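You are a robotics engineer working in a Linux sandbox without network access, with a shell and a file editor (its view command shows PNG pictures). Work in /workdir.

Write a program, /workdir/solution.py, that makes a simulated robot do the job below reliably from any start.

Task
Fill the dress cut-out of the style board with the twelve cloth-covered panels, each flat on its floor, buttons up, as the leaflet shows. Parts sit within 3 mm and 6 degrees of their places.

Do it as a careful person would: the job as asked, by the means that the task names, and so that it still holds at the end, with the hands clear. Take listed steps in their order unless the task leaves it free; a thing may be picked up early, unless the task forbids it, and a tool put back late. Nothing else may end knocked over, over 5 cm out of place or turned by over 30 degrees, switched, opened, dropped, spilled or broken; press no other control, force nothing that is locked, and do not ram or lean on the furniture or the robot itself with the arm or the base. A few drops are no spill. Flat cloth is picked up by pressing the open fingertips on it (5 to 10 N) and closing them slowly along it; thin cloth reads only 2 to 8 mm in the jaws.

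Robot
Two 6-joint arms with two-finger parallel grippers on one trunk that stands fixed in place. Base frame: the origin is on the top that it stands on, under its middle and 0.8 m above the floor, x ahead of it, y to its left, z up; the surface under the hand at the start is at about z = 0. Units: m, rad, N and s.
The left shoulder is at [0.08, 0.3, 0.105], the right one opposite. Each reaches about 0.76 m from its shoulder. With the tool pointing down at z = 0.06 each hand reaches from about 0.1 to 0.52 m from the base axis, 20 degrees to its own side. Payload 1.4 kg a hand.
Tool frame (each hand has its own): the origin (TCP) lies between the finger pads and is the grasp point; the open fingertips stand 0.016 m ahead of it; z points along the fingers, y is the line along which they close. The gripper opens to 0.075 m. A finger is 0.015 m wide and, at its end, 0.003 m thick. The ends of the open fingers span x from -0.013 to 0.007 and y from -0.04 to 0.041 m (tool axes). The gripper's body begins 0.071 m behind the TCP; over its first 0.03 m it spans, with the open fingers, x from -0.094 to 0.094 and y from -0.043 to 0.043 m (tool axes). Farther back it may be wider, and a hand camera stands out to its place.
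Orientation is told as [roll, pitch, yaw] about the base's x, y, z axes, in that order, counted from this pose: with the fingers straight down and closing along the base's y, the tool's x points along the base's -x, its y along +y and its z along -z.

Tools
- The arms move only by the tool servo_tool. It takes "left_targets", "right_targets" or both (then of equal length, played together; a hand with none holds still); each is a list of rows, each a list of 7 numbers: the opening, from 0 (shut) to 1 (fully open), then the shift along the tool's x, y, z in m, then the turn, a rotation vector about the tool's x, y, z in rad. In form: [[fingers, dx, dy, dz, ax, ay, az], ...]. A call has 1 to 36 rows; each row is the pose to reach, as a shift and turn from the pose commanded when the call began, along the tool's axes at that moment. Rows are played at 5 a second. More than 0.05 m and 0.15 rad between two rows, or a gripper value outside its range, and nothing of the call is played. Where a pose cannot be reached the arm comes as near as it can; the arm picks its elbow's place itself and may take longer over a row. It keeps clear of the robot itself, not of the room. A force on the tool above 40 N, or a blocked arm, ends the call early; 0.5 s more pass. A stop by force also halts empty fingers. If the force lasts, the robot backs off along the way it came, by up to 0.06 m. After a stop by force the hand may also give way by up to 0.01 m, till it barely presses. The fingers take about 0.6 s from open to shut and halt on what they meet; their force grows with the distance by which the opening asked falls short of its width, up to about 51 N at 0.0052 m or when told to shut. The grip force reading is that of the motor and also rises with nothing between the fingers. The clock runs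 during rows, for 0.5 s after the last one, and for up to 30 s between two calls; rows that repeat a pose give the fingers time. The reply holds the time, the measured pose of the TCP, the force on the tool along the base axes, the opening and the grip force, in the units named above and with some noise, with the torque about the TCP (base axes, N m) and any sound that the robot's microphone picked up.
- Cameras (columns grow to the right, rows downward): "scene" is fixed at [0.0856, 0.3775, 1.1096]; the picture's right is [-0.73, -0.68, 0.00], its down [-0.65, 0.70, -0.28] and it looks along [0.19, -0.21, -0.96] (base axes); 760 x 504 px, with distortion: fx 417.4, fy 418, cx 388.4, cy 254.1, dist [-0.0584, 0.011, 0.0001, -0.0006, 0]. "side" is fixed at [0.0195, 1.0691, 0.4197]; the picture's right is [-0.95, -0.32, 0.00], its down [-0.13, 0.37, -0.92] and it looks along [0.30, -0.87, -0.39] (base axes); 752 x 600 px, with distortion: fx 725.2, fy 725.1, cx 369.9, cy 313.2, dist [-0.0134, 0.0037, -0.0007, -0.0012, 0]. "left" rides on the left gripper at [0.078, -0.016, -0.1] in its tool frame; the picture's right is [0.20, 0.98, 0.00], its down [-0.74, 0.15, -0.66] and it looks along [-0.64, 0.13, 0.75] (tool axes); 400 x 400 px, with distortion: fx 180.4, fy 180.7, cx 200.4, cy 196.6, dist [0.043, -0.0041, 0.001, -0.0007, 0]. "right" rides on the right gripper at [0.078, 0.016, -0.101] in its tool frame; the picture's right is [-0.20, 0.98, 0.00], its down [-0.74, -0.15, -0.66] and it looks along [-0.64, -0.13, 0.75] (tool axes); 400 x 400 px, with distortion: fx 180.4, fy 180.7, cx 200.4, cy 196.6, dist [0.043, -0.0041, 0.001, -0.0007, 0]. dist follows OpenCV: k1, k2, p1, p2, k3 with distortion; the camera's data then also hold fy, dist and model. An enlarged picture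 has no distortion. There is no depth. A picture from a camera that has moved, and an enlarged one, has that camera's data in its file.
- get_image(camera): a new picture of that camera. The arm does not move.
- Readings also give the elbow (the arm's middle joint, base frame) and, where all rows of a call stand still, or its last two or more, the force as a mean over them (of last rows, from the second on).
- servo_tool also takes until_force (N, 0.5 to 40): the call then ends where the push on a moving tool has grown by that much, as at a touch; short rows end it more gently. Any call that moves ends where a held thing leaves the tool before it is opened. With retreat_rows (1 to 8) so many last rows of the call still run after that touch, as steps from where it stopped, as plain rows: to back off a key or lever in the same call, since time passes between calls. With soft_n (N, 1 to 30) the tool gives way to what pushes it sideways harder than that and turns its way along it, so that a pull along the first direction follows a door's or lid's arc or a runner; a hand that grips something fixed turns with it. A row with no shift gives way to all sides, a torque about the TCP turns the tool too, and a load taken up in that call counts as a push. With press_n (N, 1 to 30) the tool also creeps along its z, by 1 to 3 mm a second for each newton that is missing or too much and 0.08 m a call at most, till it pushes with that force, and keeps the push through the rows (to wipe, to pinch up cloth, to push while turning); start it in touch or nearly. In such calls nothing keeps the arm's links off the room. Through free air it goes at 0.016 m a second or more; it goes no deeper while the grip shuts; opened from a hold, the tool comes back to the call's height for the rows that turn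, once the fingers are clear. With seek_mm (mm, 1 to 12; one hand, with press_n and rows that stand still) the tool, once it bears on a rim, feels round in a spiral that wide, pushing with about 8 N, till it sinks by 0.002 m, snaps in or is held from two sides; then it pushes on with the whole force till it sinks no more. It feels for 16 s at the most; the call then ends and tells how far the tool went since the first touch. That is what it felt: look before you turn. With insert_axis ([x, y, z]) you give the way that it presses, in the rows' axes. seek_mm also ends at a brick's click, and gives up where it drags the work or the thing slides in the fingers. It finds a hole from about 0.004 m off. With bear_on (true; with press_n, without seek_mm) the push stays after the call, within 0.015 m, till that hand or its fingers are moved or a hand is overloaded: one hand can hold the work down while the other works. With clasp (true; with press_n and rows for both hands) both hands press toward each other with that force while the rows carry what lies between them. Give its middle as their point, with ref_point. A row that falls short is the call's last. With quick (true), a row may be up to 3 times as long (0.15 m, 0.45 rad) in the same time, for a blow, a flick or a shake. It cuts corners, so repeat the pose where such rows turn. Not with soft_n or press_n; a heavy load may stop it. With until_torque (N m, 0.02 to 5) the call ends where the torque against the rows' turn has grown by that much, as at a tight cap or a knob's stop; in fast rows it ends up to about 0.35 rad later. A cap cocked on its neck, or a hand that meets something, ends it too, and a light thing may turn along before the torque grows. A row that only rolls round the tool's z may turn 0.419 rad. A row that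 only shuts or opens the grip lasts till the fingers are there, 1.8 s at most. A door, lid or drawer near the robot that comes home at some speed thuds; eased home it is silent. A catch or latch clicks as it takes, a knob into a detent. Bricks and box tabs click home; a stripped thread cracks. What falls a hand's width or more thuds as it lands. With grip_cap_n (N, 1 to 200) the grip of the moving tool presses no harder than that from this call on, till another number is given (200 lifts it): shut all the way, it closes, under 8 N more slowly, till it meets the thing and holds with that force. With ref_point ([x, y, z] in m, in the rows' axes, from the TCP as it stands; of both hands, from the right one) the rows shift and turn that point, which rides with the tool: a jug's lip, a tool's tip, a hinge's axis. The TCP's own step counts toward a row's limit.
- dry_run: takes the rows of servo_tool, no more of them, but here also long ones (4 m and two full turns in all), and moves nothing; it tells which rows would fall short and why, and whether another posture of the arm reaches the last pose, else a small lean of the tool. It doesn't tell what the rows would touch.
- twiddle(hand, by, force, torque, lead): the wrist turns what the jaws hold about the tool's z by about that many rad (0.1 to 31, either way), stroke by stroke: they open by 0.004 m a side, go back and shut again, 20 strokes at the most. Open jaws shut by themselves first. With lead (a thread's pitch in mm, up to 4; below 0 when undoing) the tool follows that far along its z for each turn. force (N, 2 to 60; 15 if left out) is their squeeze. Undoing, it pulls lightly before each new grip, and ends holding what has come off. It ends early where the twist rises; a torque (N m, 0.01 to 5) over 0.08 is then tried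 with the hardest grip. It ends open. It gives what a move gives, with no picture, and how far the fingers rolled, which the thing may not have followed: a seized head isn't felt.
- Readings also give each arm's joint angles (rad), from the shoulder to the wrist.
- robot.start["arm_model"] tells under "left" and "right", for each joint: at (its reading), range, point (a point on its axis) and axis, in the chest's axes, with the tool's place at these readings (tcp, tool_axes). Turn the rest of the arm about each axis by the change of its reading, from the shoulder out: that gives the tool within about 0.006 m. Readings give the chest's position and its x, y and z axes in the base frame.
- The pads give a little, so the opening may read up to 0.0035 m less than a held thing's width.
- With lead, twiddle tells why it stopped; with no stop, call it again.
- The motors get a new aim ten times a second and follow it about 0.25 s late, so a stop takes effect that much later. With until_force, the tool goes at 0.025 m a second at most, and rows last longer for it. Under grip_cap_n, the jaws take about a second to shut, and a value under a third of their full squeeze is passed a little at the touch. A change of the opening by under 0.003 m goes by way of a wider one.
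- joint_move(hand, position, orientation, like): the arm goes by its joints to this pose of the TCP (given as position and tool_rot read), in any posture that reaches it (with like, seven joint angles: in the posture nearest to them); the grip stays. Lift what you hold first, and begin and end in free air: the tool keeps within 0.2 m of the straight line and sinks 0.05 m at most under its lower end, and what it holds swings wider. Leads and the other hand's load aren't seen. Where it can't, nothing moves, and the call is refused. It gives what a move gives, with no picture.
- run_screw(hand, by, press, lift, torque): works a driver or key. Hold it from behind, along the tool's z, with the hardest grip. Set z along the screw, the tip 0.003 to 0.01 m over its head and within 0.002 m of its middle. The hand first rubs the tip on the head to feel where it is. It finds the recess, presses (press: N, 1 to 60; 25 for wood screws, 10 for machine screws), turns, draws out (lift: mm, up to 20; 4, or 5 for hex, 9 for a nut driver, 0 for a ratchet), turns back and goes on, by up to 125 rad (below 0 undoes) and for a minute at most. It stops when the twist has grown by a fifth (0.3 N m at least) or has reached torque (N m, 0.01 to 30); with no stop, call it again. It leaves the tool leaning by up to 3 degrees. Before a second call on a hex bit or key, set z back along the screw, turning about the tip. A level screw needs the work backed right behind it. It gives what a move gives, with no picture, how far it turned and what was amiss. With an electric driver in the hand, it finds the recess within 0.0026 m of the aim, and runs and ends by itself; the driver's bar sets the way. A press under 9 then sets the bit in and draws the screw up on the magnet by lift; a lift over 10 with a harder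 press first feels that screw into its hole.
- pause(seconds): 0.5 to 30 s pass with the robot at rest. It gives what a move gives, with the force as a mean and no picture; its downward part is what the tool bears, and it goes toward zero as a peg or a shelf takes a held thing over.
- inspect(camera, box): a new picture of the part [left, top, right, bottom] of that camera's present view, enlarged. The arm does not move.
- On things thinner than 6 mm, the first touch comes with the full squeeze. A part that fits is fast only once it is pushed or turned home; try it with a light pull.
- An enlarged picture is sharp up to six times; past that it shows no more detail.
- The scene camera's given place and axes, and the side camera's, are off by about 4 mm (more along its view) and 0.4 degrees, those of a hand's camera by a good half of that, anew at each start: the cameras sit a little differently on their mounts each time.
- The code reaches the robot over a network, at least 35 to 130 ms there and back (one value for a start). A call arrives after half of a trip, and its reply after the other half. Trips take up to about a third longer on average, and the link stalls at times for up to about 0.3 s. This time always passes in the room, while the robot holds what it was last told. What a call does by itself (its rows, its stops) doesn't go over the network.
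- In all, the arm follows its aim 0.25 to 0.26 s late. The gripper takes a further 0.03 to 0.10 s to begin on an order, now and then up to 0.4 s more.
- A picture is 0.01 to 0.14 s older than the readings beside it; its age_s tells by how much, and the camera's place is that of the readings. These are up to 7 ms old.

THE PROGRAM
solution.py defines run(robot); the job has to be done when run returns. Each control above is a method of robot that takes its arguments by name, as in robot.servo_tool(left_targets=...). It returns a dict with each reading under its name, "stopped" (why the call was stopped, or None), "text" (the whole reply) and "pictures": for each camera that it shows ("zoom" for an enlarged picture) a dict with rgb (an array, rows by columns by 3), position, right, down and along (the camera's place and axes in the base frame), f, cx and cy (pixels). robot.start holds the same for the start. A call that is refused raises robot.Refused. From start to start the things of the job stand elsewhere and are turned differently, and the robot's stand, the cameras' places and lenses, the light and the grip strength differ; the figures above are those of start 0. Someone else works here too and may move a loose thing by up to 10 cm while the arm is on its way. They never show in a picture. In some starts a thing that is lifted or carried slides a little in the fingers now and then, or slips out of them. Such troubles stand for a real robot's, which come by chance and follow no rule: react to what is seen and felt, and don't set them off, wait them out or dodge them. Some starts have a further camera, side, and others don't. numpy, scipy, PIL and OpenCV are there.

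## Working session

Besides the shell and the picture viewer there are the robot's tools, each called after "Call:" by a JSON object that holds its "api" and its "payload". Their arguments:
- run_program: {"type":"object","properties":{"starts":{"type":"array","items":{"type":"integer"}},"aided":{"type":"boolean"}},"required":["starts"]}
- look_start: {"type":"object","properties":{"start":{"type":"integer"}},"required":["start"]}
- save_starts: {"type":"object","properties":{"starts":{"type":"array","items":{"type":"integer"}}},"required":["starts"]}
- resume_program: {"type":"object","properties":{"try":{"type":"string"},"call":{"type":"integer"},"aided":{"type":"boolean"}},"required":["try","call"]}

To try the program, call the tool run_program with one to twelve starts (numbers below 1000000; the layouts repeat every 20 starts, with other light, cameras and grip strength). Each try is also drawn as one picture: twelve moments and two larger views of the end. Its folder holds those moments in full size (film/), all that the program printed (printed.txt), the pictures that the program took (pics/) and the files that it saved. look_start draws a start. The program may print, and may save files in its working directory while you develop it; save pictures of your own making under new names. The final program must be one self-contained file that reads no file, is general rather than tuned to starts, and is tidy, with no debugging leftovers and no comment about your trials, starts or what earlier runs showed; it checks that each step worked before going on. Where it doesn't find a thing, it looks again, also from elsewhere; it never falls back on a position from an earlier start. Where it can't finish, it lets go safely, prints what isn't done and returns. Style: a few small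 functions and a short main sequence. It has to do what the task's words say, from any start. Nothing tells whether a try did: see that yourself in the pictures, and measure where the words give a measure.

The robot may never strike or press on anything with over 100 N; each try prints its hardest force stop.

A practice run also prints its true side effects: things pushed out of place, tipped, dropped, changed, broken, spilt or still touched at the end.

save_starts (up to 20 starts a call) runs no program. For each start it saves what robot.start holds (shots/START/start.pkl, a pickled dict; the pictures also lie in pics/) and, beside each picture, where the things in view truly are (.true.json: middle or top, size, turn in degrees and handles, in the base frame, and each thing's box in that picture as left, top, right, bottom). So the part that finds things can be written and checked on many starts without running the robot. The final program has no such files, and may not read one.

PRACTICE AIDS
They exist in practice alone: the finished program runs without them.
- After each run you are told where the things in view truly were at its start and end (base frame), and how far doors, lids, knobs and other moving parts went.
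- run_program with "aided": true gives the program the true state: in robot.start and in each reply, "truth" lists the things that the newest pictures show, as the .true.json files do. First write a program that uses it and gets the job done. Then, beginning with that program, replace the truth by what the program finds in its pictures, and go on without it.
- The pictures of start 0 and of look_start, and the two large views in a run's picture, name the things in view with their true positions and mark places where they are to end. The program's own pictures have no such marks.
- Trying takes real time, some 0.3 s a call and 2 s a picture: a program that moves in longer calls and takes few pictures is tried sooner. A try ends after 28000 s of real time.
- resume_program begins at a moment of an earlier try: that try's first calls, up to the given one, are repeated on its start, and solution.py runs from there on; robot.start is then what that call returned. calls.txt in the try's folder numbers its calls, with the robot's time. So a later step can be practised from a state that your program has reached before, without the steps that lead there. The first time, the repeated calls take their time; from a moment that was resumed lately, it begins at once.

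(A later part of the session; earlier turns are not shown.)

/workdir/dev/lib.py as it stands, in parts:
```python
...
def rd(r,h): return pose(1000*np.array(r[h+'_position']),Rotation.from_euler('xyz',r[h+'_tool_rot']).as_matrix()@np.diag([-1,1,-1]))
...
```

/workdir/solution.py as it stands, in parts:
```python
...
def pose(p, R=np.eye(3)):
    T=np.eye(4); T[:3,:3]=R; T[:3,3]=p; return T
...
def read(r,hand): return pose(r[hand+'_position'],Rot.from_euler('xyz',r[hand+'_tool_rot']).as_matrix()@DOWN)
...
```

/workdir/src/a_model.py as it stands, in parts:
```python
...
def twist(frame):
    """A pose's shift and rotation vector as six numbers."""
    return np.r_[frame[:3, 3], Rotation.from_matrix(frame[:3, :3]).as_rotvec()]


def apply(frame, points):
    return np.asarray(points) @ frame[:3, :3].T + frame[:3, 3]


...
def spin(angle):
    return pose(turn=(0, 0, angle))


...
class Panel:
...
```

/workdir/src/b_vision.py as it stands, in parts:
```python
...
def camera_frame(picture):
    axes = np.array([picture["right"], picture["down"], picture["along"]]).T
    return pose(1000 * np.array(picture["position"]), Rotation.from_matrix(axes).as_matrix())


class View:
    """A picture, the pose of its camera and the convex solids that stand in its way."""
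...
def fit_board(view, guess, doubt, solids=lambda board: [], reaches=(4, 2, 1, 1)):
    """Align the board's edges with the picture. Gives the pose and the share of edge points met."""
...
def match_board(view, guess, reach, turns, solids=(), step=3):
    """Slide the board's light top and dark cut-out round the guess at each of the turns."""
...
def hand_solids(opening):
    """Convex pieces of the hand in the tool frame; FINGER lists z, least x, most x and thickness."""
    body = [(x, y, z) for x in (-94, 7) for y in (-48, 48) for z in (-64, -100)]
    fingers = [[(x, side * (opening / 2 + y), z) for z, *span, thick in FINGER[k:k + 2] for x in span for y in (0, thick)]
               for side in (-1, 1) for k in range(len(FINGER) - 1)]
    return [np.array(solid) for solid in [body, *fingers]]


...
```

View /workdir/pics/a.png

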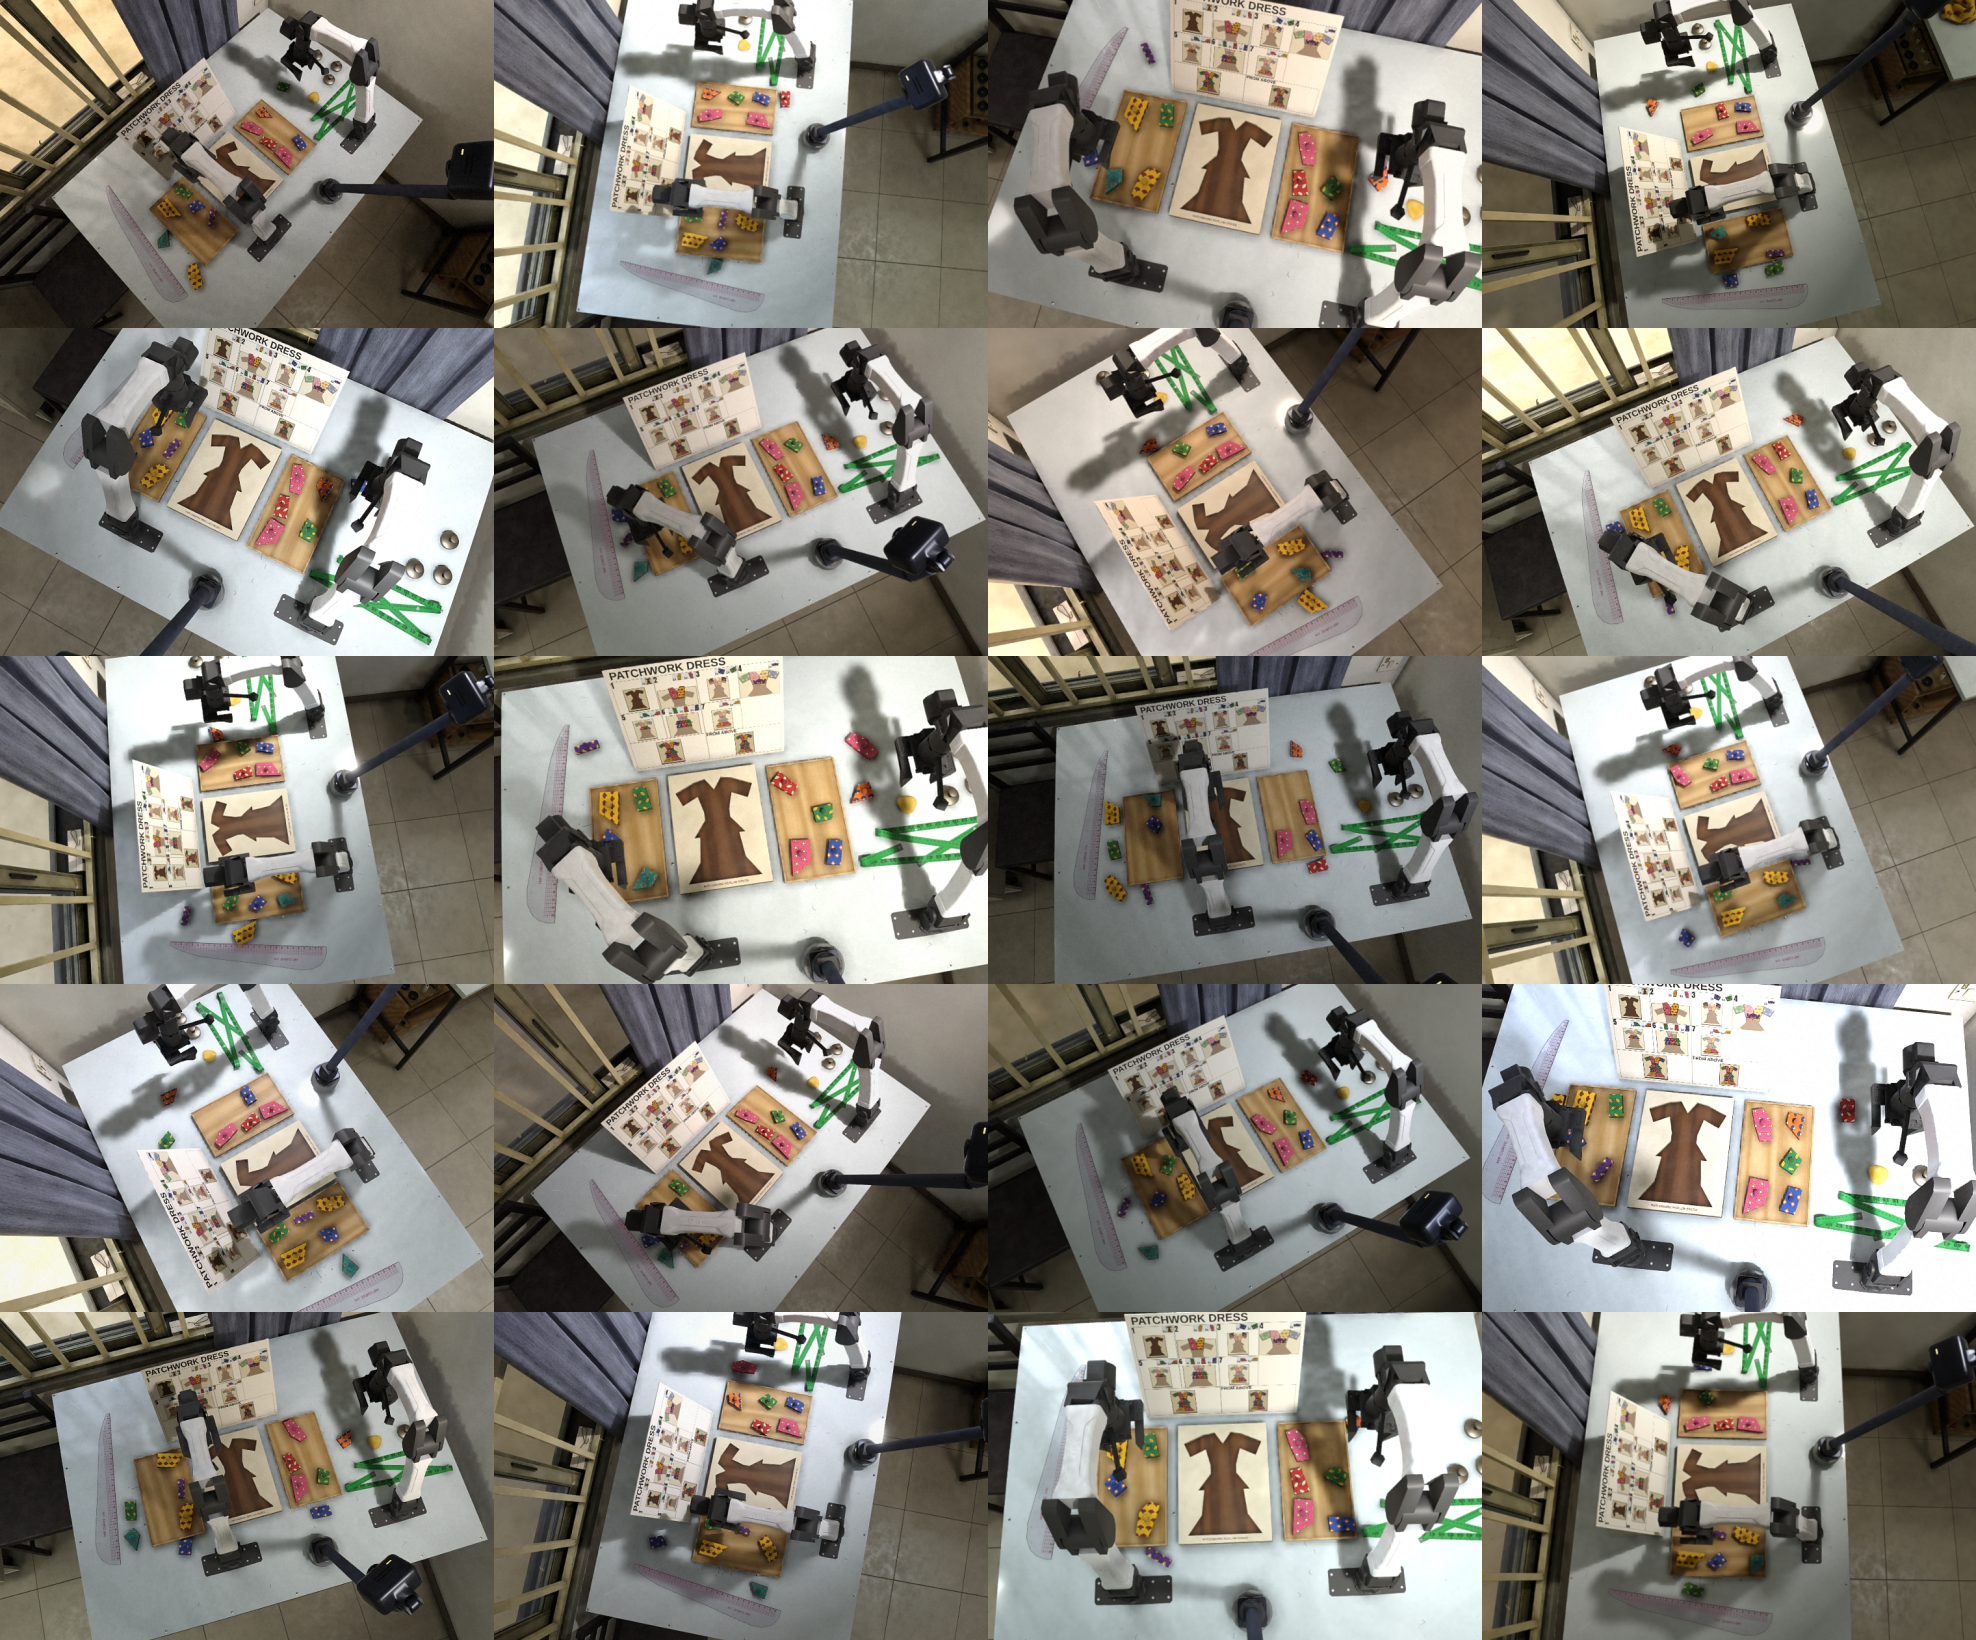

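```bash
cd /workdir; cat > src/c_arm.py <<'E'

# ---------------------------------------------------------------- the arms

DOWN = pose(turn=(0, np.pi, 0))
SHOULDER, LINKS, FORE_BEND, TOOL = 20.0, np.array([264.1, 252.3, 74.0]), 0.2403, (43.9, 0, 166.4)
LIMITS = np.array([(-2.2, 2.2), (-1.53, 2.05), (0.55, 3.05), (-1.53, 1.53), (-1.53, 1.53), (-2.05, 2.05)])
FULL_OPENING = 75
WIDE, MEDIUM, CLOSE = (0, 0, 400, 400), (55, 15, 345, 305), (100, 80, 300, 280)


def forward(joints):
    """The tool's pose, from the arm's base."""
    angles = np.cumsum(joints[1:4]) - (0, FORE_BEND, 0)
    wrist = pose((SHOULDER + LINKS @ np.sin(angles), 0, LINKS @ np.cos(angles)),
                 Rotation.from_euler("YXZ", [angles[2], *joints[4:]]).as_matrix())
    return spin(joints[0]) @ wrist @ pose(TOOL)


def backward(frame):
    """The joint angles for a tool pose. Out of reach, the elbow's angle lies beyond its limit."""
    x, y, z = apply(frame, np.negative(TOOL))
    swing = np.arctan2(y, x)
    axes = (DOWN @ spin(-swing) @ frame)[:3, :3]
    pitch = np.pi + np.arctan2(axes[0, 2], axes[2, 2])
    out, high = np.hypot(x, y) - SHOULDER - LINKS[2] * np.sin(pitch), z - LINKS[2] * np.cos(pitch)
    bend = np.arccos(np.clip((out ** 2 + high ** 2 - LINKS[:2] @ LINKS[:2]) / (2 * LINKS[0] * LINKS[1]), -1, 1))
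    lean = np.arctan2(out, high) - np.arctan2(LINKS[1] * np.sin(bend), LINKS[0] + LINKS[1] * np.cos(bend))
    return np.array([swing, lean, bend + FORE_BEND, pitch - lean - bend - FORE_BEND,
                     np.arcsin(-axes[1, 2]), np.arctan2(axes[1, 0], axes[1, 1])])


class Arm:
    """One arm. It learns by how much its joints and its base are off from what the motors tell."""

    def __init__(self, robot, hand):
        self.robot, self.hand, self.reply = robot, hand, robot.start
        self.base = 1000 * np.add(robot.start["arm_model"][hand]["point"][0][:2] + [0], robot.start["chest position"])
        self.error, self.spread = np.zeros(9), np.diag(np.square([0.01, 0.015, 0.02, 0.06, 0.06, 0.06, 20, 20, 10]))
        self.mount = inv(self.frame()) @ camera_frame(robot.start["pictures"][hand])
        self.opening = FULL_OPENING

    def reading(self, name):
        return np.array(self.reply[f"{self.hand}_{name}"])

    def joints(self):
        axes = Rotation.from_euler("xyz", self.reading("tool_rot")).as_matrix()
        return backward(pose(1000 * self.reading("position") - self.base, axes) @ DOWN)

    def frame(self, change=0):
        """Where the tool truly is, as far as is known."""
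        error = self.error + change
        return pose(self.base + error[6:]) @ forward(self.joints() + error[:6])

    def joints_for(self, frame):
        return backward(pose(-self.base - self.error[6:]) @ frame) - self.error[:6]

    def learn(self, seen, known):
        """Kalman update from a thing that the hand's camera shows at one pose and that lies at another."""
        frame = self.frame()
        miss = twist(inv(frame) @ known @ inv(seen) @ frame)
        slopes = np.array([twist(inv(frame) @ self.frame(step)) for step in 1e-4 * np.eye(9)]).T / 1e-4
        gain = self.spread @ slopes.T @ inv(slopes @ self.spread @ slopes.T + np.diag([6] * 3 + [1e-4] * 3))
        self.error, self.spread = self.error + gain @ miss, self.spread - gain @ slopes @ self.spread

    def play(self, postures, **options):
        """Go through the joint angles, five a second. False if the arm was stopped."""
        for first in range(0, len(postures), 36):
            here = inv(forward(self.joints()))
            rows = [[self.opening / FULL_OPENING, *(twist(here @ forward(q)) / (1000, 1000, 1000, 1, 1, 1)).tolist()]
                    for q in postures[first:first + 36]]
            self.reply = self.robot.servo_tool(**{f"{self.hand}_targets": rows}, **options)
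            if self.reply["stopped"]:
                return False
        return True

    def path(self, postures, speed=40):
        """Steps from here through the postures, of at most so many mm each."""
        steps = [self.joints()]
        for posture in postures:
            change = abs(posture - steps[-1])
            count = int(max(change @ (650, 550, 450, 250, 200, 50) / speed, change.sum() / 0.14)) + 1
            steps += list(np.linspace(steps[-1], posture, count + 1)[1:])
        return steps[1:]

    def move(self, *frames, speed=40, **options):
        steps = self.path([self.joints_for(frame) for frame in frames], speed)
        return self.play(steps + steps[-1:], **options)

    def grip(self, opening):
        self.opening = opening
        self.play([self.joints()] * 2)

    def width(self):
        return 1000 * float(self.reading("grip_width"))

    def picture(self, box):
        return self.robot.inspect(camera=self.hand, box=list(box))["pictures"]["zoom"]

    def look(self, box):
        picture, frame = self.picture(box), self.frame()
        lens = inv(self.frame(-self.error)) @ camera_frame(picture)
        return View(picture, frame @ pose(self.mount[:3, 3], lens[:3, :3]),
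                    [apply(frame, solid) for solid in hand_solids(self.width() + 1)])
E
cat > dev/x1.py <<'E'
import pickle
np.set_printoptions(precision=2,suppress=True,linewidth=200)
DEG=np.array([1,1,1,57.3,57.3,57.3])
def truth_pose(t):
    T=pose([t['centre'][0]*1e3,t['centre'][1]*1e3,t['foot_top_z'][0]*1e3])@spin(np.radians(t['yaw']))
    if t['name'].startswith('dress'): return T@up(21)
    o=Panel(t['name'][:-6]).outline; return T@pose([*-(o.max(0)+o.min(0))/2,THICK])
def run(robot):
    T={t['name']:t for t in robot.start['truth']}
    B=truth_pose(T['dress style board']); a=Arm(robot,'left'); a.opening=16
    rng=np.random.default_rng(0); out=[]
    H=pose((*B[:2,3]+(50,0),70))@spin(-.3)@pose(turn=(0,-.15,0))@DOWN
    a.move(H); a.move(H)
    v=a.look(WIDE); g=match_board(v,B,70,np.radians(np.arange(-12,13,3))); S,s=fit_board(v,g,ANY_POSE,reaches=(10,6,4,2,1,1)); print(s); a.learn(S,B); print(a.error*([57.3]*6+[1]*3))
    a.move(H)
    def meas():
        v=a.look(MEDIUM); S,s=fit_board(v,B,ANY_POSE,reaches=(6,4,2,1,1))
        return inv(S)@v.frame,v
    C,v=meas(); M=inv(v.frame)@a.frame()
    L=[twist(inv(C@M)@meas()[0]@M)*DEG for i in range(3)]; robot.pause(seconds=5); L.append(twist(inv(C@M)@meas()[0]@M)*DEG); print('repeat',np.array(L))
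    d=np.array([.005,.005,.006,.008,.008,.02])
    modes={'plain':[0,0],'side':[1,1,1,.6,.3,0,0],'side2':[2,2,2,1.3,.6,0,0],'fast':[2*(-1)**i*(1-i/10) for i in range(10)]+[0],'slow':[1.3*(-1)**(i//2)*(1-(i//2)/8) for i in range(16)]+[0]}
    for name,pat in modes.items():
        cmd=np.zeros(6); X=[];Y=[];Z=[]
        for i in range(9):
            new=rng.uniform(-1,1,6)*.004; q=a.joints()+new-cmd; cmd=new
            a.play([q+k*d for k in pat]); F=B@meas()[0]@M
            if i==0: q0=a.joints_for(F)+a.error[:6]-cmd
            Y.append(twist(inv(pose(a.base+a.error[6:])@forward(q0+cmd))@F)*DEG); X.append((a.joints_for(F)+a.error[:6]-q0-cmd)*1000); Z.append((a.joints()-cmd)*1000)
        print(name,np.std(Y,0),np.std(X,0),np.std(Z,0)); out.append((name,X,Y,Z))
    pickle.dump(out,open('log.pkl','wb'))
E
cat > dev/mk.sh <<'E'
#!/bin/sh
cd /workdir; cat "$@" > solution.py; python3 -c "import ast;ast.parse(open('solution.py').read())"
E
chmod +x dev/mk.sh; dev/mk.sh src/*.py dev/x1.py
cat > dev/t5.py <<'E'
from lib import *
class R: start=pickle.load(open('shots/0/start.pkl','rb'))
print(R.start.keys())
a=Arm(R,'left'); print(a.base,a.joints(),a.frame(),rd(R.start,'left'),a.mount)
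q=np.array([.3,.5,1.2,.8,.2,-1.]); print(backward(forward(q)))
E
python3 dev/t5.py
```

```text
dict_keys(['stopped', 'text', 't', 'left_position', 'left_tool_rot', 'left_force', 'left_moment', 'left_grip_width', 'left_finger_force', 'left_joint angles', 'left_elbow', 'right_position', 'right_tool_rot', 'right_force', 'right_moment', 'right_grip_width', 'right_finger_force', 'right_joint angles', 'right_elbow', 'chest position', 'chest axes', 'pictures', 'arm_model'])
[ 60.2 300.2 104.9] [-0.    0.43  1.27  1.44  0.01 -0.01] [[ -1.    -0.01   0.   398.6 ]
 [ -0.01   1.    -0.01 297.  ]
 [ -0.    -0.01  -1.   131.1 ]
 [  0.     0.     0.     1.  ]] [[ -1.    -0.01   0.   398.6 ]
 [ -0.01   1.    -0.01 297.  ]
 [ -0.    -0.01  -1.   131.1 ]
 [  0.     0.     0.     1.  ]] [[  0.2   -0.74  -0.64  78.47]
 [  0.98   0.15   0.13 -17.11]
 [ -0.    -0.66   0.75 -99.84]
 [  0.     0.     0.     1.  ]]
[ 0.3  0.5  1.2  0.8  0.2 -1. ]
```

Call:
{"api": "run_program", "payload": {"starts": [1,18], "aided": true}}

```text
start 1: the program ran to its end; ended at 122 s after 100 calls; force stops 0; side effects: none; picture: runs/009_start1/film.png
truly, at the start (base frame, m): dress style board middle [0.332, 0.16, 0.011], turned -90.0 degrees; pink bodice panel middle [0.426, -0.042, 0.024], turned -84.0 degrees; yellow bodice panel middle [0.24, 0.36, 0.024], turned -98.0 degrees; green sleeve panel middle [0.329, -0.125, 0.024], turned -55.0 degrees; blue sleeve panel middle [0.333, 0.447, 0.024], turned -115.0 degrees; purple waistband panel middle [0.328, 0.356, 0.024], turned -96.0 degrees; orange peplum panel middle [0.43, -0.128, 0.024], turned -10.0 degrees; teal peplum panel middle [0.34, 0.54, 0.015], turned 79.0 degrees; blue gore panel middle [0.23, -0.132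, 0.024], turned -100.0 degrees; red gore panel middle [0.134, -0.144, 0.015], turned 6.0 degrees; green gore panel middle [0.439, 0.356, 0.024], turned -85.0 degrees; yellow flounce panel middle [0.424, 0.448, 0.024], turned -5.0 degrees; pink flounce panel middle [0.228, -0.044, 0.024], turned 174.0 degrees; yellow tailor chalk middle [0.326, -0.362, 0.004], turned -70.0 degrees; first panel board middle [0.332, 0.407, 0.007], turned -90.0 degrees; pattern weight middle [0.33, -0.48, 0.02], turned -90.0 degrees
truly, at the end (base frame, m): dress style board middle [0.332, 0.16, 0.011], turned -90.0 degrees; pink bodice panel middle [0.426, -0.042, 0.024], turned -84.0 degrees; yellow bodice panel middle [0.24, 0.36, 0.024], turned -98.0 degrees; green sleeve panel middle [0.329, -0.125, 0.024], turned -55.0 degrees; blue sleeve panel middle [0.333, 0.447, 0.024], turned -115.0 degrees; purple waistband panel middle [0.328, 0.356, 0.024], turned -96.0 degrees; orange peplum panel middle [0.43, -0.128, 0.024], turned -10.0 degrees; teal peplum panel middle [0.34, 0.54, 0.015], turned 79.0 degrees; blue gore panel middle [0.23, -0.132, 0.024], turned -100.0 degrees; red gore panel middle [0.134, -0.144, 0.015], turned 6.0 degrees; green gore panel middle [0.439, 0.356, 0.024], turned -85.0 degrees; yellow flounce panel middle [0.424, 0.448, 0.024], turned -5.0 degrees; pink flounce panel middle [0.228, -0.044, 0.024], turned 174.0 degrees; yellow tailor chalk middle [0.326, -0.362, 0.004], turned -70.0 degrees; style board leaflet middle [0.622, 0.16, 0.133], turned -90.0 degrees; pattern weight middle [0.33, -0.48, 0.02], turned -90.0 degrees
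0.663135593220339
[ 0.04 -0.1  -0.1  -0.27  0.77 -1.21 -2.41  4.07  1.43]
repeat [[-0.02 -0.03 -0.02 -0.05  0.    0.01]
 [-0.04  0.03  0.01 -0.01  0.01  0.  ]
 [-0.04 -0.   -0.02 -0.03 -0.01  0.  ]
 [-0.47 -0.28  0.03 -0.05 -0.02  0.04]]
plain [1.19 0.53 0.82 0.12 0.3  0.15] [1.11 2.02 2.39 3.3  1.69 2.39] [1.05 1.96 2.52 3.26 1.85 2.53]
side [0.7  0.61 0.47 0.09 0.12 0.13] [1.86 1.16 2.92 1.7  1.61 2.13] [1.59 1.46 3.15 2.29 1.82 2.37]
side2 [0.39 0.32 0.66 0.1  0.11 0.11] [1.42 1.52 2.21 2.28 1.95 1.87] [1.36 1.58 1.29 1.27 1.82 1.94]
fast [0.57 0.46 0.27 0.11 0.13 0.08] [1.04 1.28 2.25 2.27 1.86 1.65] [1.18 1.25 2.43 1.94 1.75 1.8 ]
slow [0.99 0.75 0.75 0.05 0.19 0.12] [1.8  0.7  3.51 1.3  0.74 2.79] [1.36 0.77 3.64 1.3  1.27 2.35]

start 18: the program ran to its end; ended at 128 s after 100 calls; force stops 0; side effects: none; picture: runs/009_start18/film.png
truly, at the start (base frame, m): dress style board middle [0.332, 0.06, 0.011], turned -90.0 degrees; pink bodice panel middle [0.426, -0.142, 0.024], turned -84.0 degrees; yellow bodice panel middle [0.24, 0.26, 0.024], turned -98.0 degrees; green sleeve panel middle [0.333, -0.244, 0.024], turned 33.0 degrees; blue sleeve panel middle [0.333, 0.347, 0.024], turned -115.0 degrees; purple waistband panel middle [0.141, 0.234, 0.015], turned 59.0 degrees; orange peplum panel middle [0.48, -0.3, 0.015], turned -41.0 degrees; teal peplum panel middle [0.216, 0.448, 0.015], turned 146.0 degrees; blue gore panel middle [0.208, -0.243, 0.024], turned -176.0 degrees; red gore panel middle [0.325, -0.14, 0.024], turned -78.0 degrees; green gore panel middle [0.44, 0.256, 0.024], turned -85.0 degrees; yellow flounce panel middle [0.424, 0.348, 0.024], turned -5.0 degrees; pink flounce panel middle [0.228, -0.144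, 0.024], turned 174.0 degrees; first panel board middle [0.332, 0.307, 0.007], turned -90.0 degrees; second panel board middle [0.332, -0.187, 0.007], turned -90.0 degrees; yellow tailor chalk middle [0.326, -0.462, 0.004], turned -70.0 degrees
truly, at the end (base frame, m): dress style board middle [0.332, 0.06, 0.011], turned -90.0 degrees; pink bodice panel middle [0.426, -0.142, 0.024], turned -84.0 degrees; yellow bodice panel middle [0.24, 0.26, 0.024], turned -98.0 degrees; green sleeve panel middle [0.333, -0.244, 0.024], turned 33.0 degrees; blue sleeve panel middle [0.333, 0.347, 0.024], turned -115.0 degrees; purple waistband panel middle [0.141, 0.234, 0.015], turned 59.0 degrees; orange peplum panel middle [0.48, -0.3, 0.015], turned -41.0 degrees; teal peplum panel middle [0.216, 0.448, 0.015], turned 146.0 degrees; blue gore panel middle [0.208, -0.243, 0.024], turned -176.0 degrees; red gore panel middle [0.325, -0.14, 0.024], turned -78.0 degrees; green gore panel middle [0.44, 0.256, 0.024], turned -85.0 degrees; yellow flounce panel middle [0.424, 0.348, 0.024], turned -5.0 degrees; pink flounce panel middle [0.228, -0.144, 0.024], turned 174.0 degrees; second panel board middle [0.332, -0.187, 0.007], turned -90.0 degrees; yellow tailor chalk middle [0.326, -0.462, 0.004], turned -70.0 degrees; style board leaflet middle [0.622, 0.06, 0.133], turned -90.0 degrees
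0.811816192560175
[ -0.    -0.26  -0.34  -3.32  -0.05  -1.76 -12.32  -0.73  -0.27]
repeat [[ 0.08  0.1  -0.01  0.01 -0.    0.08]
 [ 0.09  0.11 -0.    0.   -0.01  0.1 ]
 [ 0.08  0.11 -0.01 -0.   -0.01  0.1 ]
 [-0.07  0.24  0.09 -0.01  0.01  0.09]]
plain [0.69 0.65 0.75 0.09 0.18 0.14] [1.22 2.13 1.61 3.17 1.47 2.47] [1.17 1.84 2.1  3.12 1.99 2.16]
side [0.93 0.8  0.69 0.09 0.2  0.1 ] [1.74 2.33 4.11 2.37 1.7  2.13] [2.09 2.22 4.1  2.3  0.93 1.93]
side2 [1.37 0.7  0.85 0.09 0.21 0.14] [1.42 2.38 6.69 2.63 1.15 2.29] [1.35 2.43 6.83 2.92 1.39 2.13]
fast [1.49 0.63 0.87 0.14 0.27 0.1 ] [1.4  2.59 5.3  2.36 2.19 2.46] [1.9  2.64 5.67 2.58 2.04 2.08]
slow [1.17 0.53 0.93 0.1  0.22 0.09] [0.86 2.28 4.53 1.73 1.3  1.9 ] [0.95 2.47 5.19 2.24 0.9  2.05]
```

```bash
cd /workdir; cat > dev/t6.py <<'E'
from lib import *
for f in sorted(glob.glob('runs/009*/log.pkl')):
    rng=np.random.default_rng(0)
    for name,X,Y,Z in pickle.load(open(f,'rb')):
        C=np.array([rng.uniform(-1,1,6)*4 for i in range(9)])
        if name in('plain','side2','slow'):
            print(f,name)
            for j in (0,1,2,3): print(' j',j+1,'cmd',C[:,j].round(1),'err',np.array(X)[:,j].round(1))
E
python3 dev/t6.py; sed -n 10,16p runs/009_start18/calls.txt | cut -c1-600
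```

```text
runs/009_start1/log.pkl plain
 j 1 cmd [ 1.1  0.9  2.9 -1.6  0.9  1.5 -0.1  0.8 -3.3] err [ 0.   0.3 -1.7  2.5  0.4 -0.4  1.2 -0.7 -0.1]
 j 2 cmd [-1.8  1.8 -3.7 -0.6 -0.9 -0.9  3.1 -1.3  2.7] err [-0.  -3.8  2.  -0.7 -1.7 -1.1 -1.9  3.4 -0.4]
 j 3 cmd [-3.7  0.3  1.8 -3.8  4.  -2.9  3.5 -0.9  2.3] err [ 0.  -3.5 -1.9  1.4  1.9  1.4 -5.  -1.4  1.9]
 j 4 cmd [-3.9  3.5 -2.6 -3.   3.8  1.8 -1.1  3.1 -2.1] err [ 0.  -7.5 -1.5 -0.9 -8.8 -4.3 -1.3 -3.9  1.8]
runs/009_start1/log.pkl side2
 j 1 cmd [-3.7  2.1 -1.2  3.1  2.5  3.7 -0.7 -3.9  3.6] err [ 0.  -0.7  0.8  1.   0.7  4.4  0.1 -0.4  0.3]
 j 2 cmd [ 1.9  0.1 -0.6 -2.2  0.5 -1.   3.3 -1.1 -3. ] err [-0.   2.1  2.7  1.1 -0.1 -0.6  2.3  4.3  2.7]
 j 3 cmd [ 0.9  3.4  3.7 -3.  -1.7  0.4 -3.7 -3.4  2.9] err [-0.   2.  -3.4  1.  -0.8  5.1  0.8  2.6  0.5]
 j 4 cmd [-3.8 -3.5  0.5 -1.7 -0.7  0.8  2.6  1.2 -3.5] err [ 0.   1.8  5.2  2.7  2.1 -2.3  1.3 -2.5  1.9]
runs/009_start1/log.pkl slow
 j 1 cmd [ 3.  -3.4  1.4 -3.3 -2.5  1.2  4.   1.7 -1.1] err [ 0.   1.   0.9 -1.   3.7  1.5 -1.7 -1.6 -2.2]
 j 2 cmd [-0.2 -3.4 -1.5  0.6  3.7  3.3  2.2  2.3 -0.7] err [-0.   0.8  0.8  1.4  0.4  1.7  0.2  2.1  1.6]
 j 3 cmd [ 3.3  3.   1.7 -2.4  2.4 -3.5 -0.1  2.4  0.3] err [ 0.  -1.3 -6.2  0.8 -0.3  6.8 -0.5 -3.2 -4.6]
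 j 4 cmd [ 2.1  1.1 -0.3  2.5 -0.1  2.7 -0.6 -1.4 -3.1] err [ 0.   0.9  3.1  1.7 -0.1 -0.3 -0.3  2.4 -0.8]
runs/009_start18/log.pkl plain
 j 1 cmd [ 1.1  0.9  2.9 -1.6  0.9  1.5 -0.1  0.8 -3.3] err [ 0.   0.5 -1.3  3.   0.5  0.2  1.6  0.6  2.3]
 j 2 cmd [-1.8  1.8 -3.7 -0.6 -0.9 -0.9  3.1 -1.3  2.7] err [ 0.  -4.2  1.4 -1.7 -2.  -0.7 -5.2 -0.9 -4.7]
 j 3 cmd [-3.7  0.3  1.8 -3.8  4.  -2.9  3.5 -0.9  2.3] err [0.  3.5 2.  2.2 3.1 2.3 5.3 5.2 1.5]
 j 4 cmd [-3.9  3.5 -2.6 -3.   3.8  1.8 -1.1  3.1 -2.1] err [ 0.  -7.9 -1.7 -1.4 -7.3 -1.4  0.6 -4.2  1.6]
runs/009_start18/log.pkl side2
 j 1 cmd [-3.7  2.1 -1.2  3.1  2.5  3.7 -0.7 -3.9  3.6] err [ 0.  -5.1 -4.  -2.4 -2.8 -4.1 -3.7 -3.7 -4.4]
 j 2 cmd [ 1.9  0.1 -0.6 -2.2  0.5 -1.   3.3 -1.1 -3. ] err [ 0.   2.   2.9  4.8  0.9 -0.2  1.1  4.8  7.2]
 j 3 cmd [ 0.9  3.4  3.7 -3.  -1.7  0.4 -3.7 -3.4  2.9] err [ -0.   -3.9 -11.5 -14.1  -1.8   5.4 -10.7 -12.6 -13.8]
 j 4 cmd [-3.8 -3.5  0.5 -1.7 -0.7  0.8  2.6  1.2 -3.5] err [0.  6.  7.8 8.7 7.6 4.1 6.1 7.4 9. ]
runs/009_start18/log.pkl slow
 j 1 cmd [ 3.  -3.4  1.4 -3.3 -2.5  1.2  4.   1.7 -1.1] err [-0.  -1.1  1.   1.7 -0.2  1.6  0.1  0.3 -0.3]
 j 2 cmd [-0.2 -3.4 -1.5  0.6  3.7  3.3  2.2  2.3 -0.7] err [-0.  -0.8 -1.   1.6 -3.3  3.4 -2.8  3.2  1.8]
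 j 3 cmd [ 3.3  3.   1.7 -2.4  2.4 -3.5 -0.1  2.4  0.3] err [  0.   -5.7 -10.2 -12.1  -5.6 -12.4   0.9  -4.1  -7.5]
 j 4 cmd [ 2.1  1.1 -0.3  2.5 -0.1  2.7 -0.6 -1.4 -3.1] err [ 0.  -0.5  0.5  4.9 -1.2  0.3  1.2  1.  -1.1]
10 12.8 s inspect
11 13.9 s servo_tool
12 14.0 s inspect
13 15.1 s servo_tool
14 15.2 s inspect
15 16.3 s servo_tool
16 16.4 s inspect
```

```bash
cd /workdir; cat > dev/t6.py <<'E'
from lib import *
for f,b in zip(sorted(glob.glob('runs/009*/log.pkl')),(160,60)):
    rng=np.random.default_rng(0)
    q0=backward(pose((382-60,b-300,70-105))@spin(-.3)@pose(turn=(0,-.15,0))@DOWN); print(q0)
    for name,X,Y,Z in pickle.load(open(f,'rb')):
        C=np.array([rng.uniform(-1,1,6)*4 for i in range(9)])
        R=spin(-q0[0])
        c=np.array([(R@forward(q0+k/1000)-R@forward(q0))[:3,3] for k in C]); e=np.array([(R@forward(q0+np.array(k)/1000)-R@forward(q0))[:3,3] for k in X]); e-=e.mean(0)
        if name in('plain','side2','slow'):
            print(f,name)
            for j in (0,1,2): print(' ','rtz'[j],'cmd',c[:,j].round(1),'err',e[:,j].round(1))
E
python3 dev/t6.py; cat runs/005_start0/printed.txt | head -60 | cut -c1-200
```

```text
[-0.4   0.35  1.62  1.03 -0.02 -0.1 ]
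runs/009_start1/log.pkl plain
  r cmd [ 2.  -1.   0.2  1.8 -2.   0.4 -0.8 -0.5 -0.2] err [-0.9  2.1 -0.1 -1.   0.8 -0.2  0.9  0.3 -1.9]
  t cmd [ 0.1 -0.3  0.5 -0.7  0.1  0.4 -0.2  0.7 -1.8] err [ 0.   0.3 -0.5  0.7 -0.1 -0.4  0.1 -0.7  0.6]
  z cmd [ 1.5 -0.7  0.8  1.1 -0.6  1.  -1.9  0.7 -1.4] err [-0.3  1.8 -0.5 -0.4 -0.2 -0.3  1.6 -1.1 -0.6]
runs/009_start1/log.pkl side2
  r cmd [ 0.6 -0.1 -1.2  1.3  0.6 -0.2  0.3  0.7  0.1] err [ 0.6 -0.5  0.2 -0.4  0.3 -0.3 -0.   0.3 -0.1]
  t cmd [-1.8  0.1 -0.2  1.   0.5  0.7 -0.  -1.   1.4] err [-0.2 -0.5  0.1  0.   0.   0.7  0.2 -0.1 -0.3]
  z cmd [-0.9 -0.9 -0.7  1.4  0.2  0.3 -0.2  1.2  0.3] err [ 0.7 -0.4  0.7  0.1  1.  -0.3 -0.2 -1.3 -0.3]
runs/009_start1/log.pkl slow
  r cmd [-1.4 -1.  -0.4  0.  -0.8  0.2  0.1 -0.4  0.7] err [-0.   0.1  0.9 -0.7  0.  -1.9  0.1  0.2  1.4]
  t cmd [ 0.4 -1.3  0.6 -1.  -1.3  0.5  0.7  0.1 -0.4] err [-0.1  0.6  0.1 -0.2  1.5  0.3 -0.5 -0.7 -1. ]
  z cmd [-0.7  0.4  0.1  0.4 -1.8 -0.2 -0.7 -1.3  0.1] err [ 0.1  0.2  1.3 -0.6  0.  -2.1  0.2  0.2  0.7]
[-0.63  0.54  1.33  1.12 -0.05 -0.32]
runs/009_start18/log.pkl plain
  r cmd [ 1.9 -0.9  0.3  1.7 -2.   0.4 -0.7 -0.5 -0.2] err [ 0.1  1.2 -0.1 -0.   1.1 -0.2 -1.3 -0.2 -0.6]
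  t cmd [ 0.2 -0.2  0.7 -0.8  0.2  0.5 -0.2  0.7 -2. ] err [-0.3  0.2 -0.7  0.8 -0.1 -0.5  0.3 -0.6  1. ]
  z cmd [ 1.6 -0.7  1.   1.2 -0.6  1.1 -2.   0.7 -1.6] err [-0.1  0.6 -1.1  0.1 -0.1 -0.3  0.6 -1.   1.4]
runs/009_start18/log.pkl side2
  r cmd [ 0.6  0.  -1.1  1.3  0.6 -0.2  0.2  0.6  0.2] err [-0.2 -0.7  0.8  1.2 -1.6 -2.6  1.1  1.1  1. ]
  t cmd [-1.9  0.2 -0.3  1.2  0.6  0.9 -0.1 -1.2  1.6] err [ 1.1 -0.5 -0.7  0.7  0.7 -0.6 -0.1 -0.1 -0.5]
  z cmd [-0.9 -0.9 -0.7  1.6  0.2  0.3 -0.3  1.2  0.4] err [-0.8 -0.5  1.   0.9 -0.6 -2.   1.5  0.5 -0.1]
runs/009_start18/log.pkl slow
  r cmd [-1.3 -0.9 -0.3 -0.1 -0.8  0.2  0.2 -0.3  0.7] err [-1.4  0.2  1.   0.4  0.4  1.5 -1.9 -0.8  0.6]
  t cmd [ 0.5 -1.5  0.6 -1.1 -1.4  0.6  0.9  0.2 -0.5] err [-0.1 -0.9  0.3  0.7  0.2  0.6  0.1 -0.2 -0.6]
  z cmd [-0.7  0.6  0.1  0.4 -2.  -0.4 -0.8 -1.5  0.1] err [-1.5  0.2  1.4  0.9  1.2  0.3 -0.6 -1.7 -0.3]
```

```bash
cd /workdir; python3 - <<'E'
s=open('dev/x1.py').read()
i=s.index("    L=[twist")
open('dev/x0.py','w').write(s[:s.index('def run')])
s=s[s.index('def run'):i]+'''    def qq(): return a.joints_for(B@meas()[0]@M)*1000
    q0=qq(); cmd=np.zeros(6)
    def trial(name,pats):
        nonlocal cmd
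        X=[]
        for p in pats:
            if p is None: a.reply=robot.pause(seconds=2)
            else: q=a.joints(); a.play([q+np.array(k)/1000 for k in p]); cmd=cmd+p[-1]
            X.append(qq()-q0-cmd)
        print(name); print(np.array(X).T.round(1))
    one=np.ones(6); d=np.array([5,5,6,8,8,20])
    trial('stairs',[[1.5*one]]*9+[[-1.5*one]]*12)
    trial('side2',[[k*d for k in (2,2,2,1.3,.6,0,0)]]*5+[None]*3)
    trial('side2slow',[[k*d for k in np.r_[2,2,np.linspace(2,0,12)]]]*4+[None]*2)
    trial('step',[[k*d for k in (3,3,3,0,0)]]*4+[None]*2)
    trial('fast',[[k*d for k in [4*(-1)**i*(1-i/20) for i in range(21)]]]*4+[None]*2)
    print(a.reply['text'])
'''
open('dev/x2.py','w').write(s)
E
dev/mk.sh src/*.py dev/x0.py dev/x2.py
```

```text
(no output)
```

Call:
{"api": "run_program", "payload": {"starts": [18], "aided": true}}

```text
start 18: the program crashed; ended at 81 s after 89 calls; force stops 0; side effects: none; picture: runs/010_start18/film.png
truly, at the start (base frame, m): dress style board middle [0.332, 0.06, 0.011], turned -90.0 degrees; pink bodice panel middle [0.426, -0.142, 0.024], turned -84.0 degrees; yellow bodice panel middle [0.24, 0.26, 0.024], turned -98.0 degrees; green sleeve panel middle [0.333, -0.244, 0.024], turned 33.0 degrees; blue sleeve panel middle [0.333, 0.347, 0.024], turned -115.0 degrees; purple waistband panel middle [0.141, 0.234, 0.015], turned 59.0 degrees; orange peplum panel middle [0.48, -0.3, 0.015], turned -41.0 degrees; teal peplum panel middle [0.216, 0.448, 0.015], turned 146.0 degrees; blue gore panel middle [0.208, -0.243, 0.024], turned -176.0 degrees; red gore panel middle [0.325, -0.14, 0.024], turned -78.0 degrees; green gore panel middle [0.44, 0.256, 0.024], turned -85.0 degrees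; yellow flounce panel middle [0.424, 0.348, 0.024], turned -5.0 degrees; pink flounce panel middle [0.228, -0.144, 0.024], turned 174.0 degrees; first panel board middle [0.332, 0.307, 0.007], turned -90.0 degrees; second panel board middle [0.332, -0.187, 0.007], turned -90.0 degrees; yellow tailor chalk middle [0.326, -0.462, 0.004], turned -70.0 degrees
truly, at the end (base frame, m): dress style board middle [0.332, 0.06, 0.011], turned -90.0 degrees; pink bodice panel middle [0.426, -0.142, 0.024], turned -84.0 degrees; yellow bodice panel middle [0.24, 0.26, 0.024], turned -98.0 degrees; green sleeve panel middle [0.333, -0.244, 0.024], turned 33.0 degrees; blue sleeve panel middle [0.333, 0.347, 0.024], turned -115.0 degrees; purple waistband panel middle [0.141, 0.234, 0.015], turned 59.0 degrees; orange peplum panel middle [0.48, -0.3, 0.015], turned -41.0 degrees; teal peplum panel middle [0.216, 0.448, 0.015], turned 146.0 degrees; blue gore panel middle [0.208, -0.243, 0.024], turned -176.0 degrees; red gore panel middle [0.325, -0.14, 0.024], turned -78.0 degrees; green gore panel middle [0.44, 0.256, 0.024], turned -85.0 degrees; yellow flounce panel middle [0.424, 0.348, 0.024], turned -5.0 degrees; pink flounce panel middle [0.228, -0.144, 0.024], turned 174.0 degrees; second panel board middle [0.332, -0.187, 0.007], turned -90.0 degrees; yellow tailor chalk middle [0.326, -0.462, 0.004], turned -70.0 degrees; style board leaflet middle [0.622, 0.06, 0.133], turned -90.0 degrees
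    8.3   4.9   3.9]
 [  1.7   1.3   0.2  -1.2  -2.4  -3.1   7.4   6.    4.7   6.5   8.2   9.9  10.7  12.2  13.9  11.1  12.   13.4  14.9  12.5  14.6]
 [ -5.3  -2.2  -0.7   7.8   2.5   2.2  -6.3  -2.3  -2.   -5.6  -7.7  -4.7  -2.8  -5.  -16.4  -4.4  -2.3  -3.  -10.5  -6.5 -13.6]
 [  2.8   0.4   0.   -0.7  -1.5  -2.2   1.7   0.5  -0.7   5.1   8.3  10.3  11.5  13.   14.6  16.   17.   15.3  16.9  16.7  19. ]
 [ -2.3  -3.1  -5.   -6.3  -7.6  -9.2 -10.7 -12.6 -14.  -12.8 -10.8  -9.4  -7.8  -5.9  -4.9  -3.6  -1.6  -0.7   1.    2.    3.5]
 [ -2.   -1.7  -1.6  -2.7  -2.2  -0.6  -1.9  -2.6  -3.   -1.6   0.2   2.8   4.5   6.2   7.4   8.9  10.6  11.8  13.3  14.9  16.5]]
side2
[[  6.1   7.1   4.6   5.4   3.6   3.7   3.6   3.4]
 [ 13.4   9.7   8.5   8.8  10.2  10.6  10.3  10.1]
 [ -7.3  -1.9   6.7   3.  -11.4 -11.7 -11.  -10.6]
 [ 17.2  15.3  12.9   7.5   9.9  10.6  10.3  10.2]
 [  3.4   3.5   3.8   3.6   3.2   3.4   3.3   3. ]
 [ 24.8  26.4  17.7  23.4  23.7  22.9  22.7  22.5]]
side2slow
[[ 7.3  5.4  7.1  7.4  6.9  6.9]
 [11.6 14.1 10.4  8.   7.9  7.2]
 [-1.2 -5.8  0.9  4.9  3.7  3.8]
 [14.7 14.1 15.3 12.3 12.7 12. ]
 [ 2.8  2.5  2.7  3.   2.7  2.7]
 [24.7 23.2 23.7 23.8 23.6 23.4]]
step
[[ 4.2  5.   4.5 -0.1 -0.5 -0.7]
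 [ 4.1  5.5 14.5 15.5 15.8 15. ]
 [ 8.2 11.  -3.1 -2.2 -4.1 -4. ]
 [15.3  8.6 11.7 11.7 12.5 11.7]
 [ 2.2  4.6  3.8  2.5  1.6  1.3]
 [21.1 19.2 21.6 18.9 17.7 17.5]]
Traceback (most recent call last):
  File "solution.py", line 551, in run
    trial('fast',[[k*d for k in [4*(-1)**i*(1-i/20) for i in range(21)]]]*4+[None]*2)
    ~~~~~^^^^^^^^^^^^^^^^^^^^^^^^^^^^^^^^^^^^^^^^^^^^^^^^^^^^^^^^^^^^^^^^^^^^^^^^^^^^
  File "solution.py", line 543, in trial
    else: q=a.joints(); a.play([q+np.array(k)/1000 for k in p]); cmd=cmd+p[-1]
                        ~~~~~~^^^^^^^^^^^^^^^^^^^^^^^^^^^^^^^^^
  File "solution.py", line 484, in play
    self.reply = self.robot.servo_tool(**{f"{self.hand}_targets": rows}, **options)
                 ~~~~~~~~~~~~~~~~~~~~~^^^^^^^^^^^^^^^^^^^^^^^^^^^^^^^^^^^^^^^^^^^^^
Refused: row 2 steps farther than a row can; nothing moved
```

```bash
cd /workdir; head -14 runs/010_start18/printed.txt; cat runs/005_start0/solution.py | tail -40; ls runs/005_start0
```

```text
0.8161925601750547
[ -0.    -0.27  -0.35  -3.38  -0.06  -1.79 -12.57  -0.56  -0.26]
stairs
[[ -1.7  -1.5  -1.   -1.5  -0.1   1.3  -0.2  -1.   -1.9  -0.6   1.2   2.6   4.2   5.8   3.7   4.2   5.9   7.    8.3   4.9   3.9]
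 [  1.7   1.3   0.2  -1.2  -2.4  -3.1   7.4   6.    4.7   6.5   8.2   9.9  10.7  12.2  13.9  11.1  12.   13.4  14.9  12.5  14.6]
 [ -5.3  -2.2  -0.7   7.8   2.5   2.2  -6.3  -2.3  -2.   -5.6  -7.7  -4.7  -2.8  -5.  -16.4  -4.4  -2.3  -3.  -10.5  -6.5 -13.6]
 [  2.8   0.4   0.   -0.7  -1.5  -2.2   1.7   0.5  -0.7   5.1   8.3  10.3  11.5  13.   14.6  16.   17.   15.3  16.9  16.7  19. ]
 [ -2.3  -3.1  -5.   -6.3  -7.6  -9.2 -10.7 -12.6 -14.  -12.8 -10.8  -9.4  -7.8  -5.9  -4.9  -3.6  -1.6  -0.7   1.    2.    3.5]
 [ -2.   -1.7  -1.6  -2.7  -2.2  -0.6  -1.9  -2.6  -3.   -1.6   0.2   2.8   4.5   6.2   7.4   8.9  10.6  11.8  13.3  14.9  16.5]]
side2
[[  6.1   7.1   4.6   5.4   3.6   3.7   3.6   3.4]
 [ 13.4   9.7   8.5   8.8  10.2  10.6  10.3  10.1]
 [ -7.3  -1.9   6.7   3.  -11.4 -11.7 -11.  -10.6]
 [ 17.2  15.3  12.9   7.5   9.9  10.6  10.3  10.2]
import numpy as np, pickle, cv2, time
def run(robot):
    log=[]
    def call(tag,f,**k):
        t=time.time()
        r=getattr(robot,f)(**k); log.append((tag,f,k,r,time.time()-t)); return r
    call('jm','joint_move',hand='left',position=[.32,.21,.10],orientation=[0,0,0])
    call('dry','dry_run',left_targets=[[1,-.1,0,0,0,0,0],[1,-.3,0,0,0,0,0]])
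    call('img','get_image',camera='left')
    call('z','inspect',camera='left',box=[100,60,300,260])
    call('still','servo_tool',left_targets=[[.25,0,0,0,0,0,0]])
    call('z','inspect',camera='left',box=[0,0,400,400])
    call('p','pause',seconds=2)
    for ax in (1,2,3):
        for s,n in ((1,10),(-1,16),(1,6)):
            for i in range(n):
                row=[.25,0,0,0,0,0,0]; row[ax]=s*.001
                call(f'step{ax}','servo_tool',left_targets=[row])
    for s,n in ((1,8),(-1,12),(1,4)):
        for i in range(n):
            call('yaw','servo_tool',left_targets=[[.25,0,0,0,0,0,s*.01]])
    call('img','get_image',camera='left')
    pickle.dump((robot.start,log),open('log.pkl','wb'))
calls.txt
film
film.png
log.pkl
pics
printed.txt
solution.py
```

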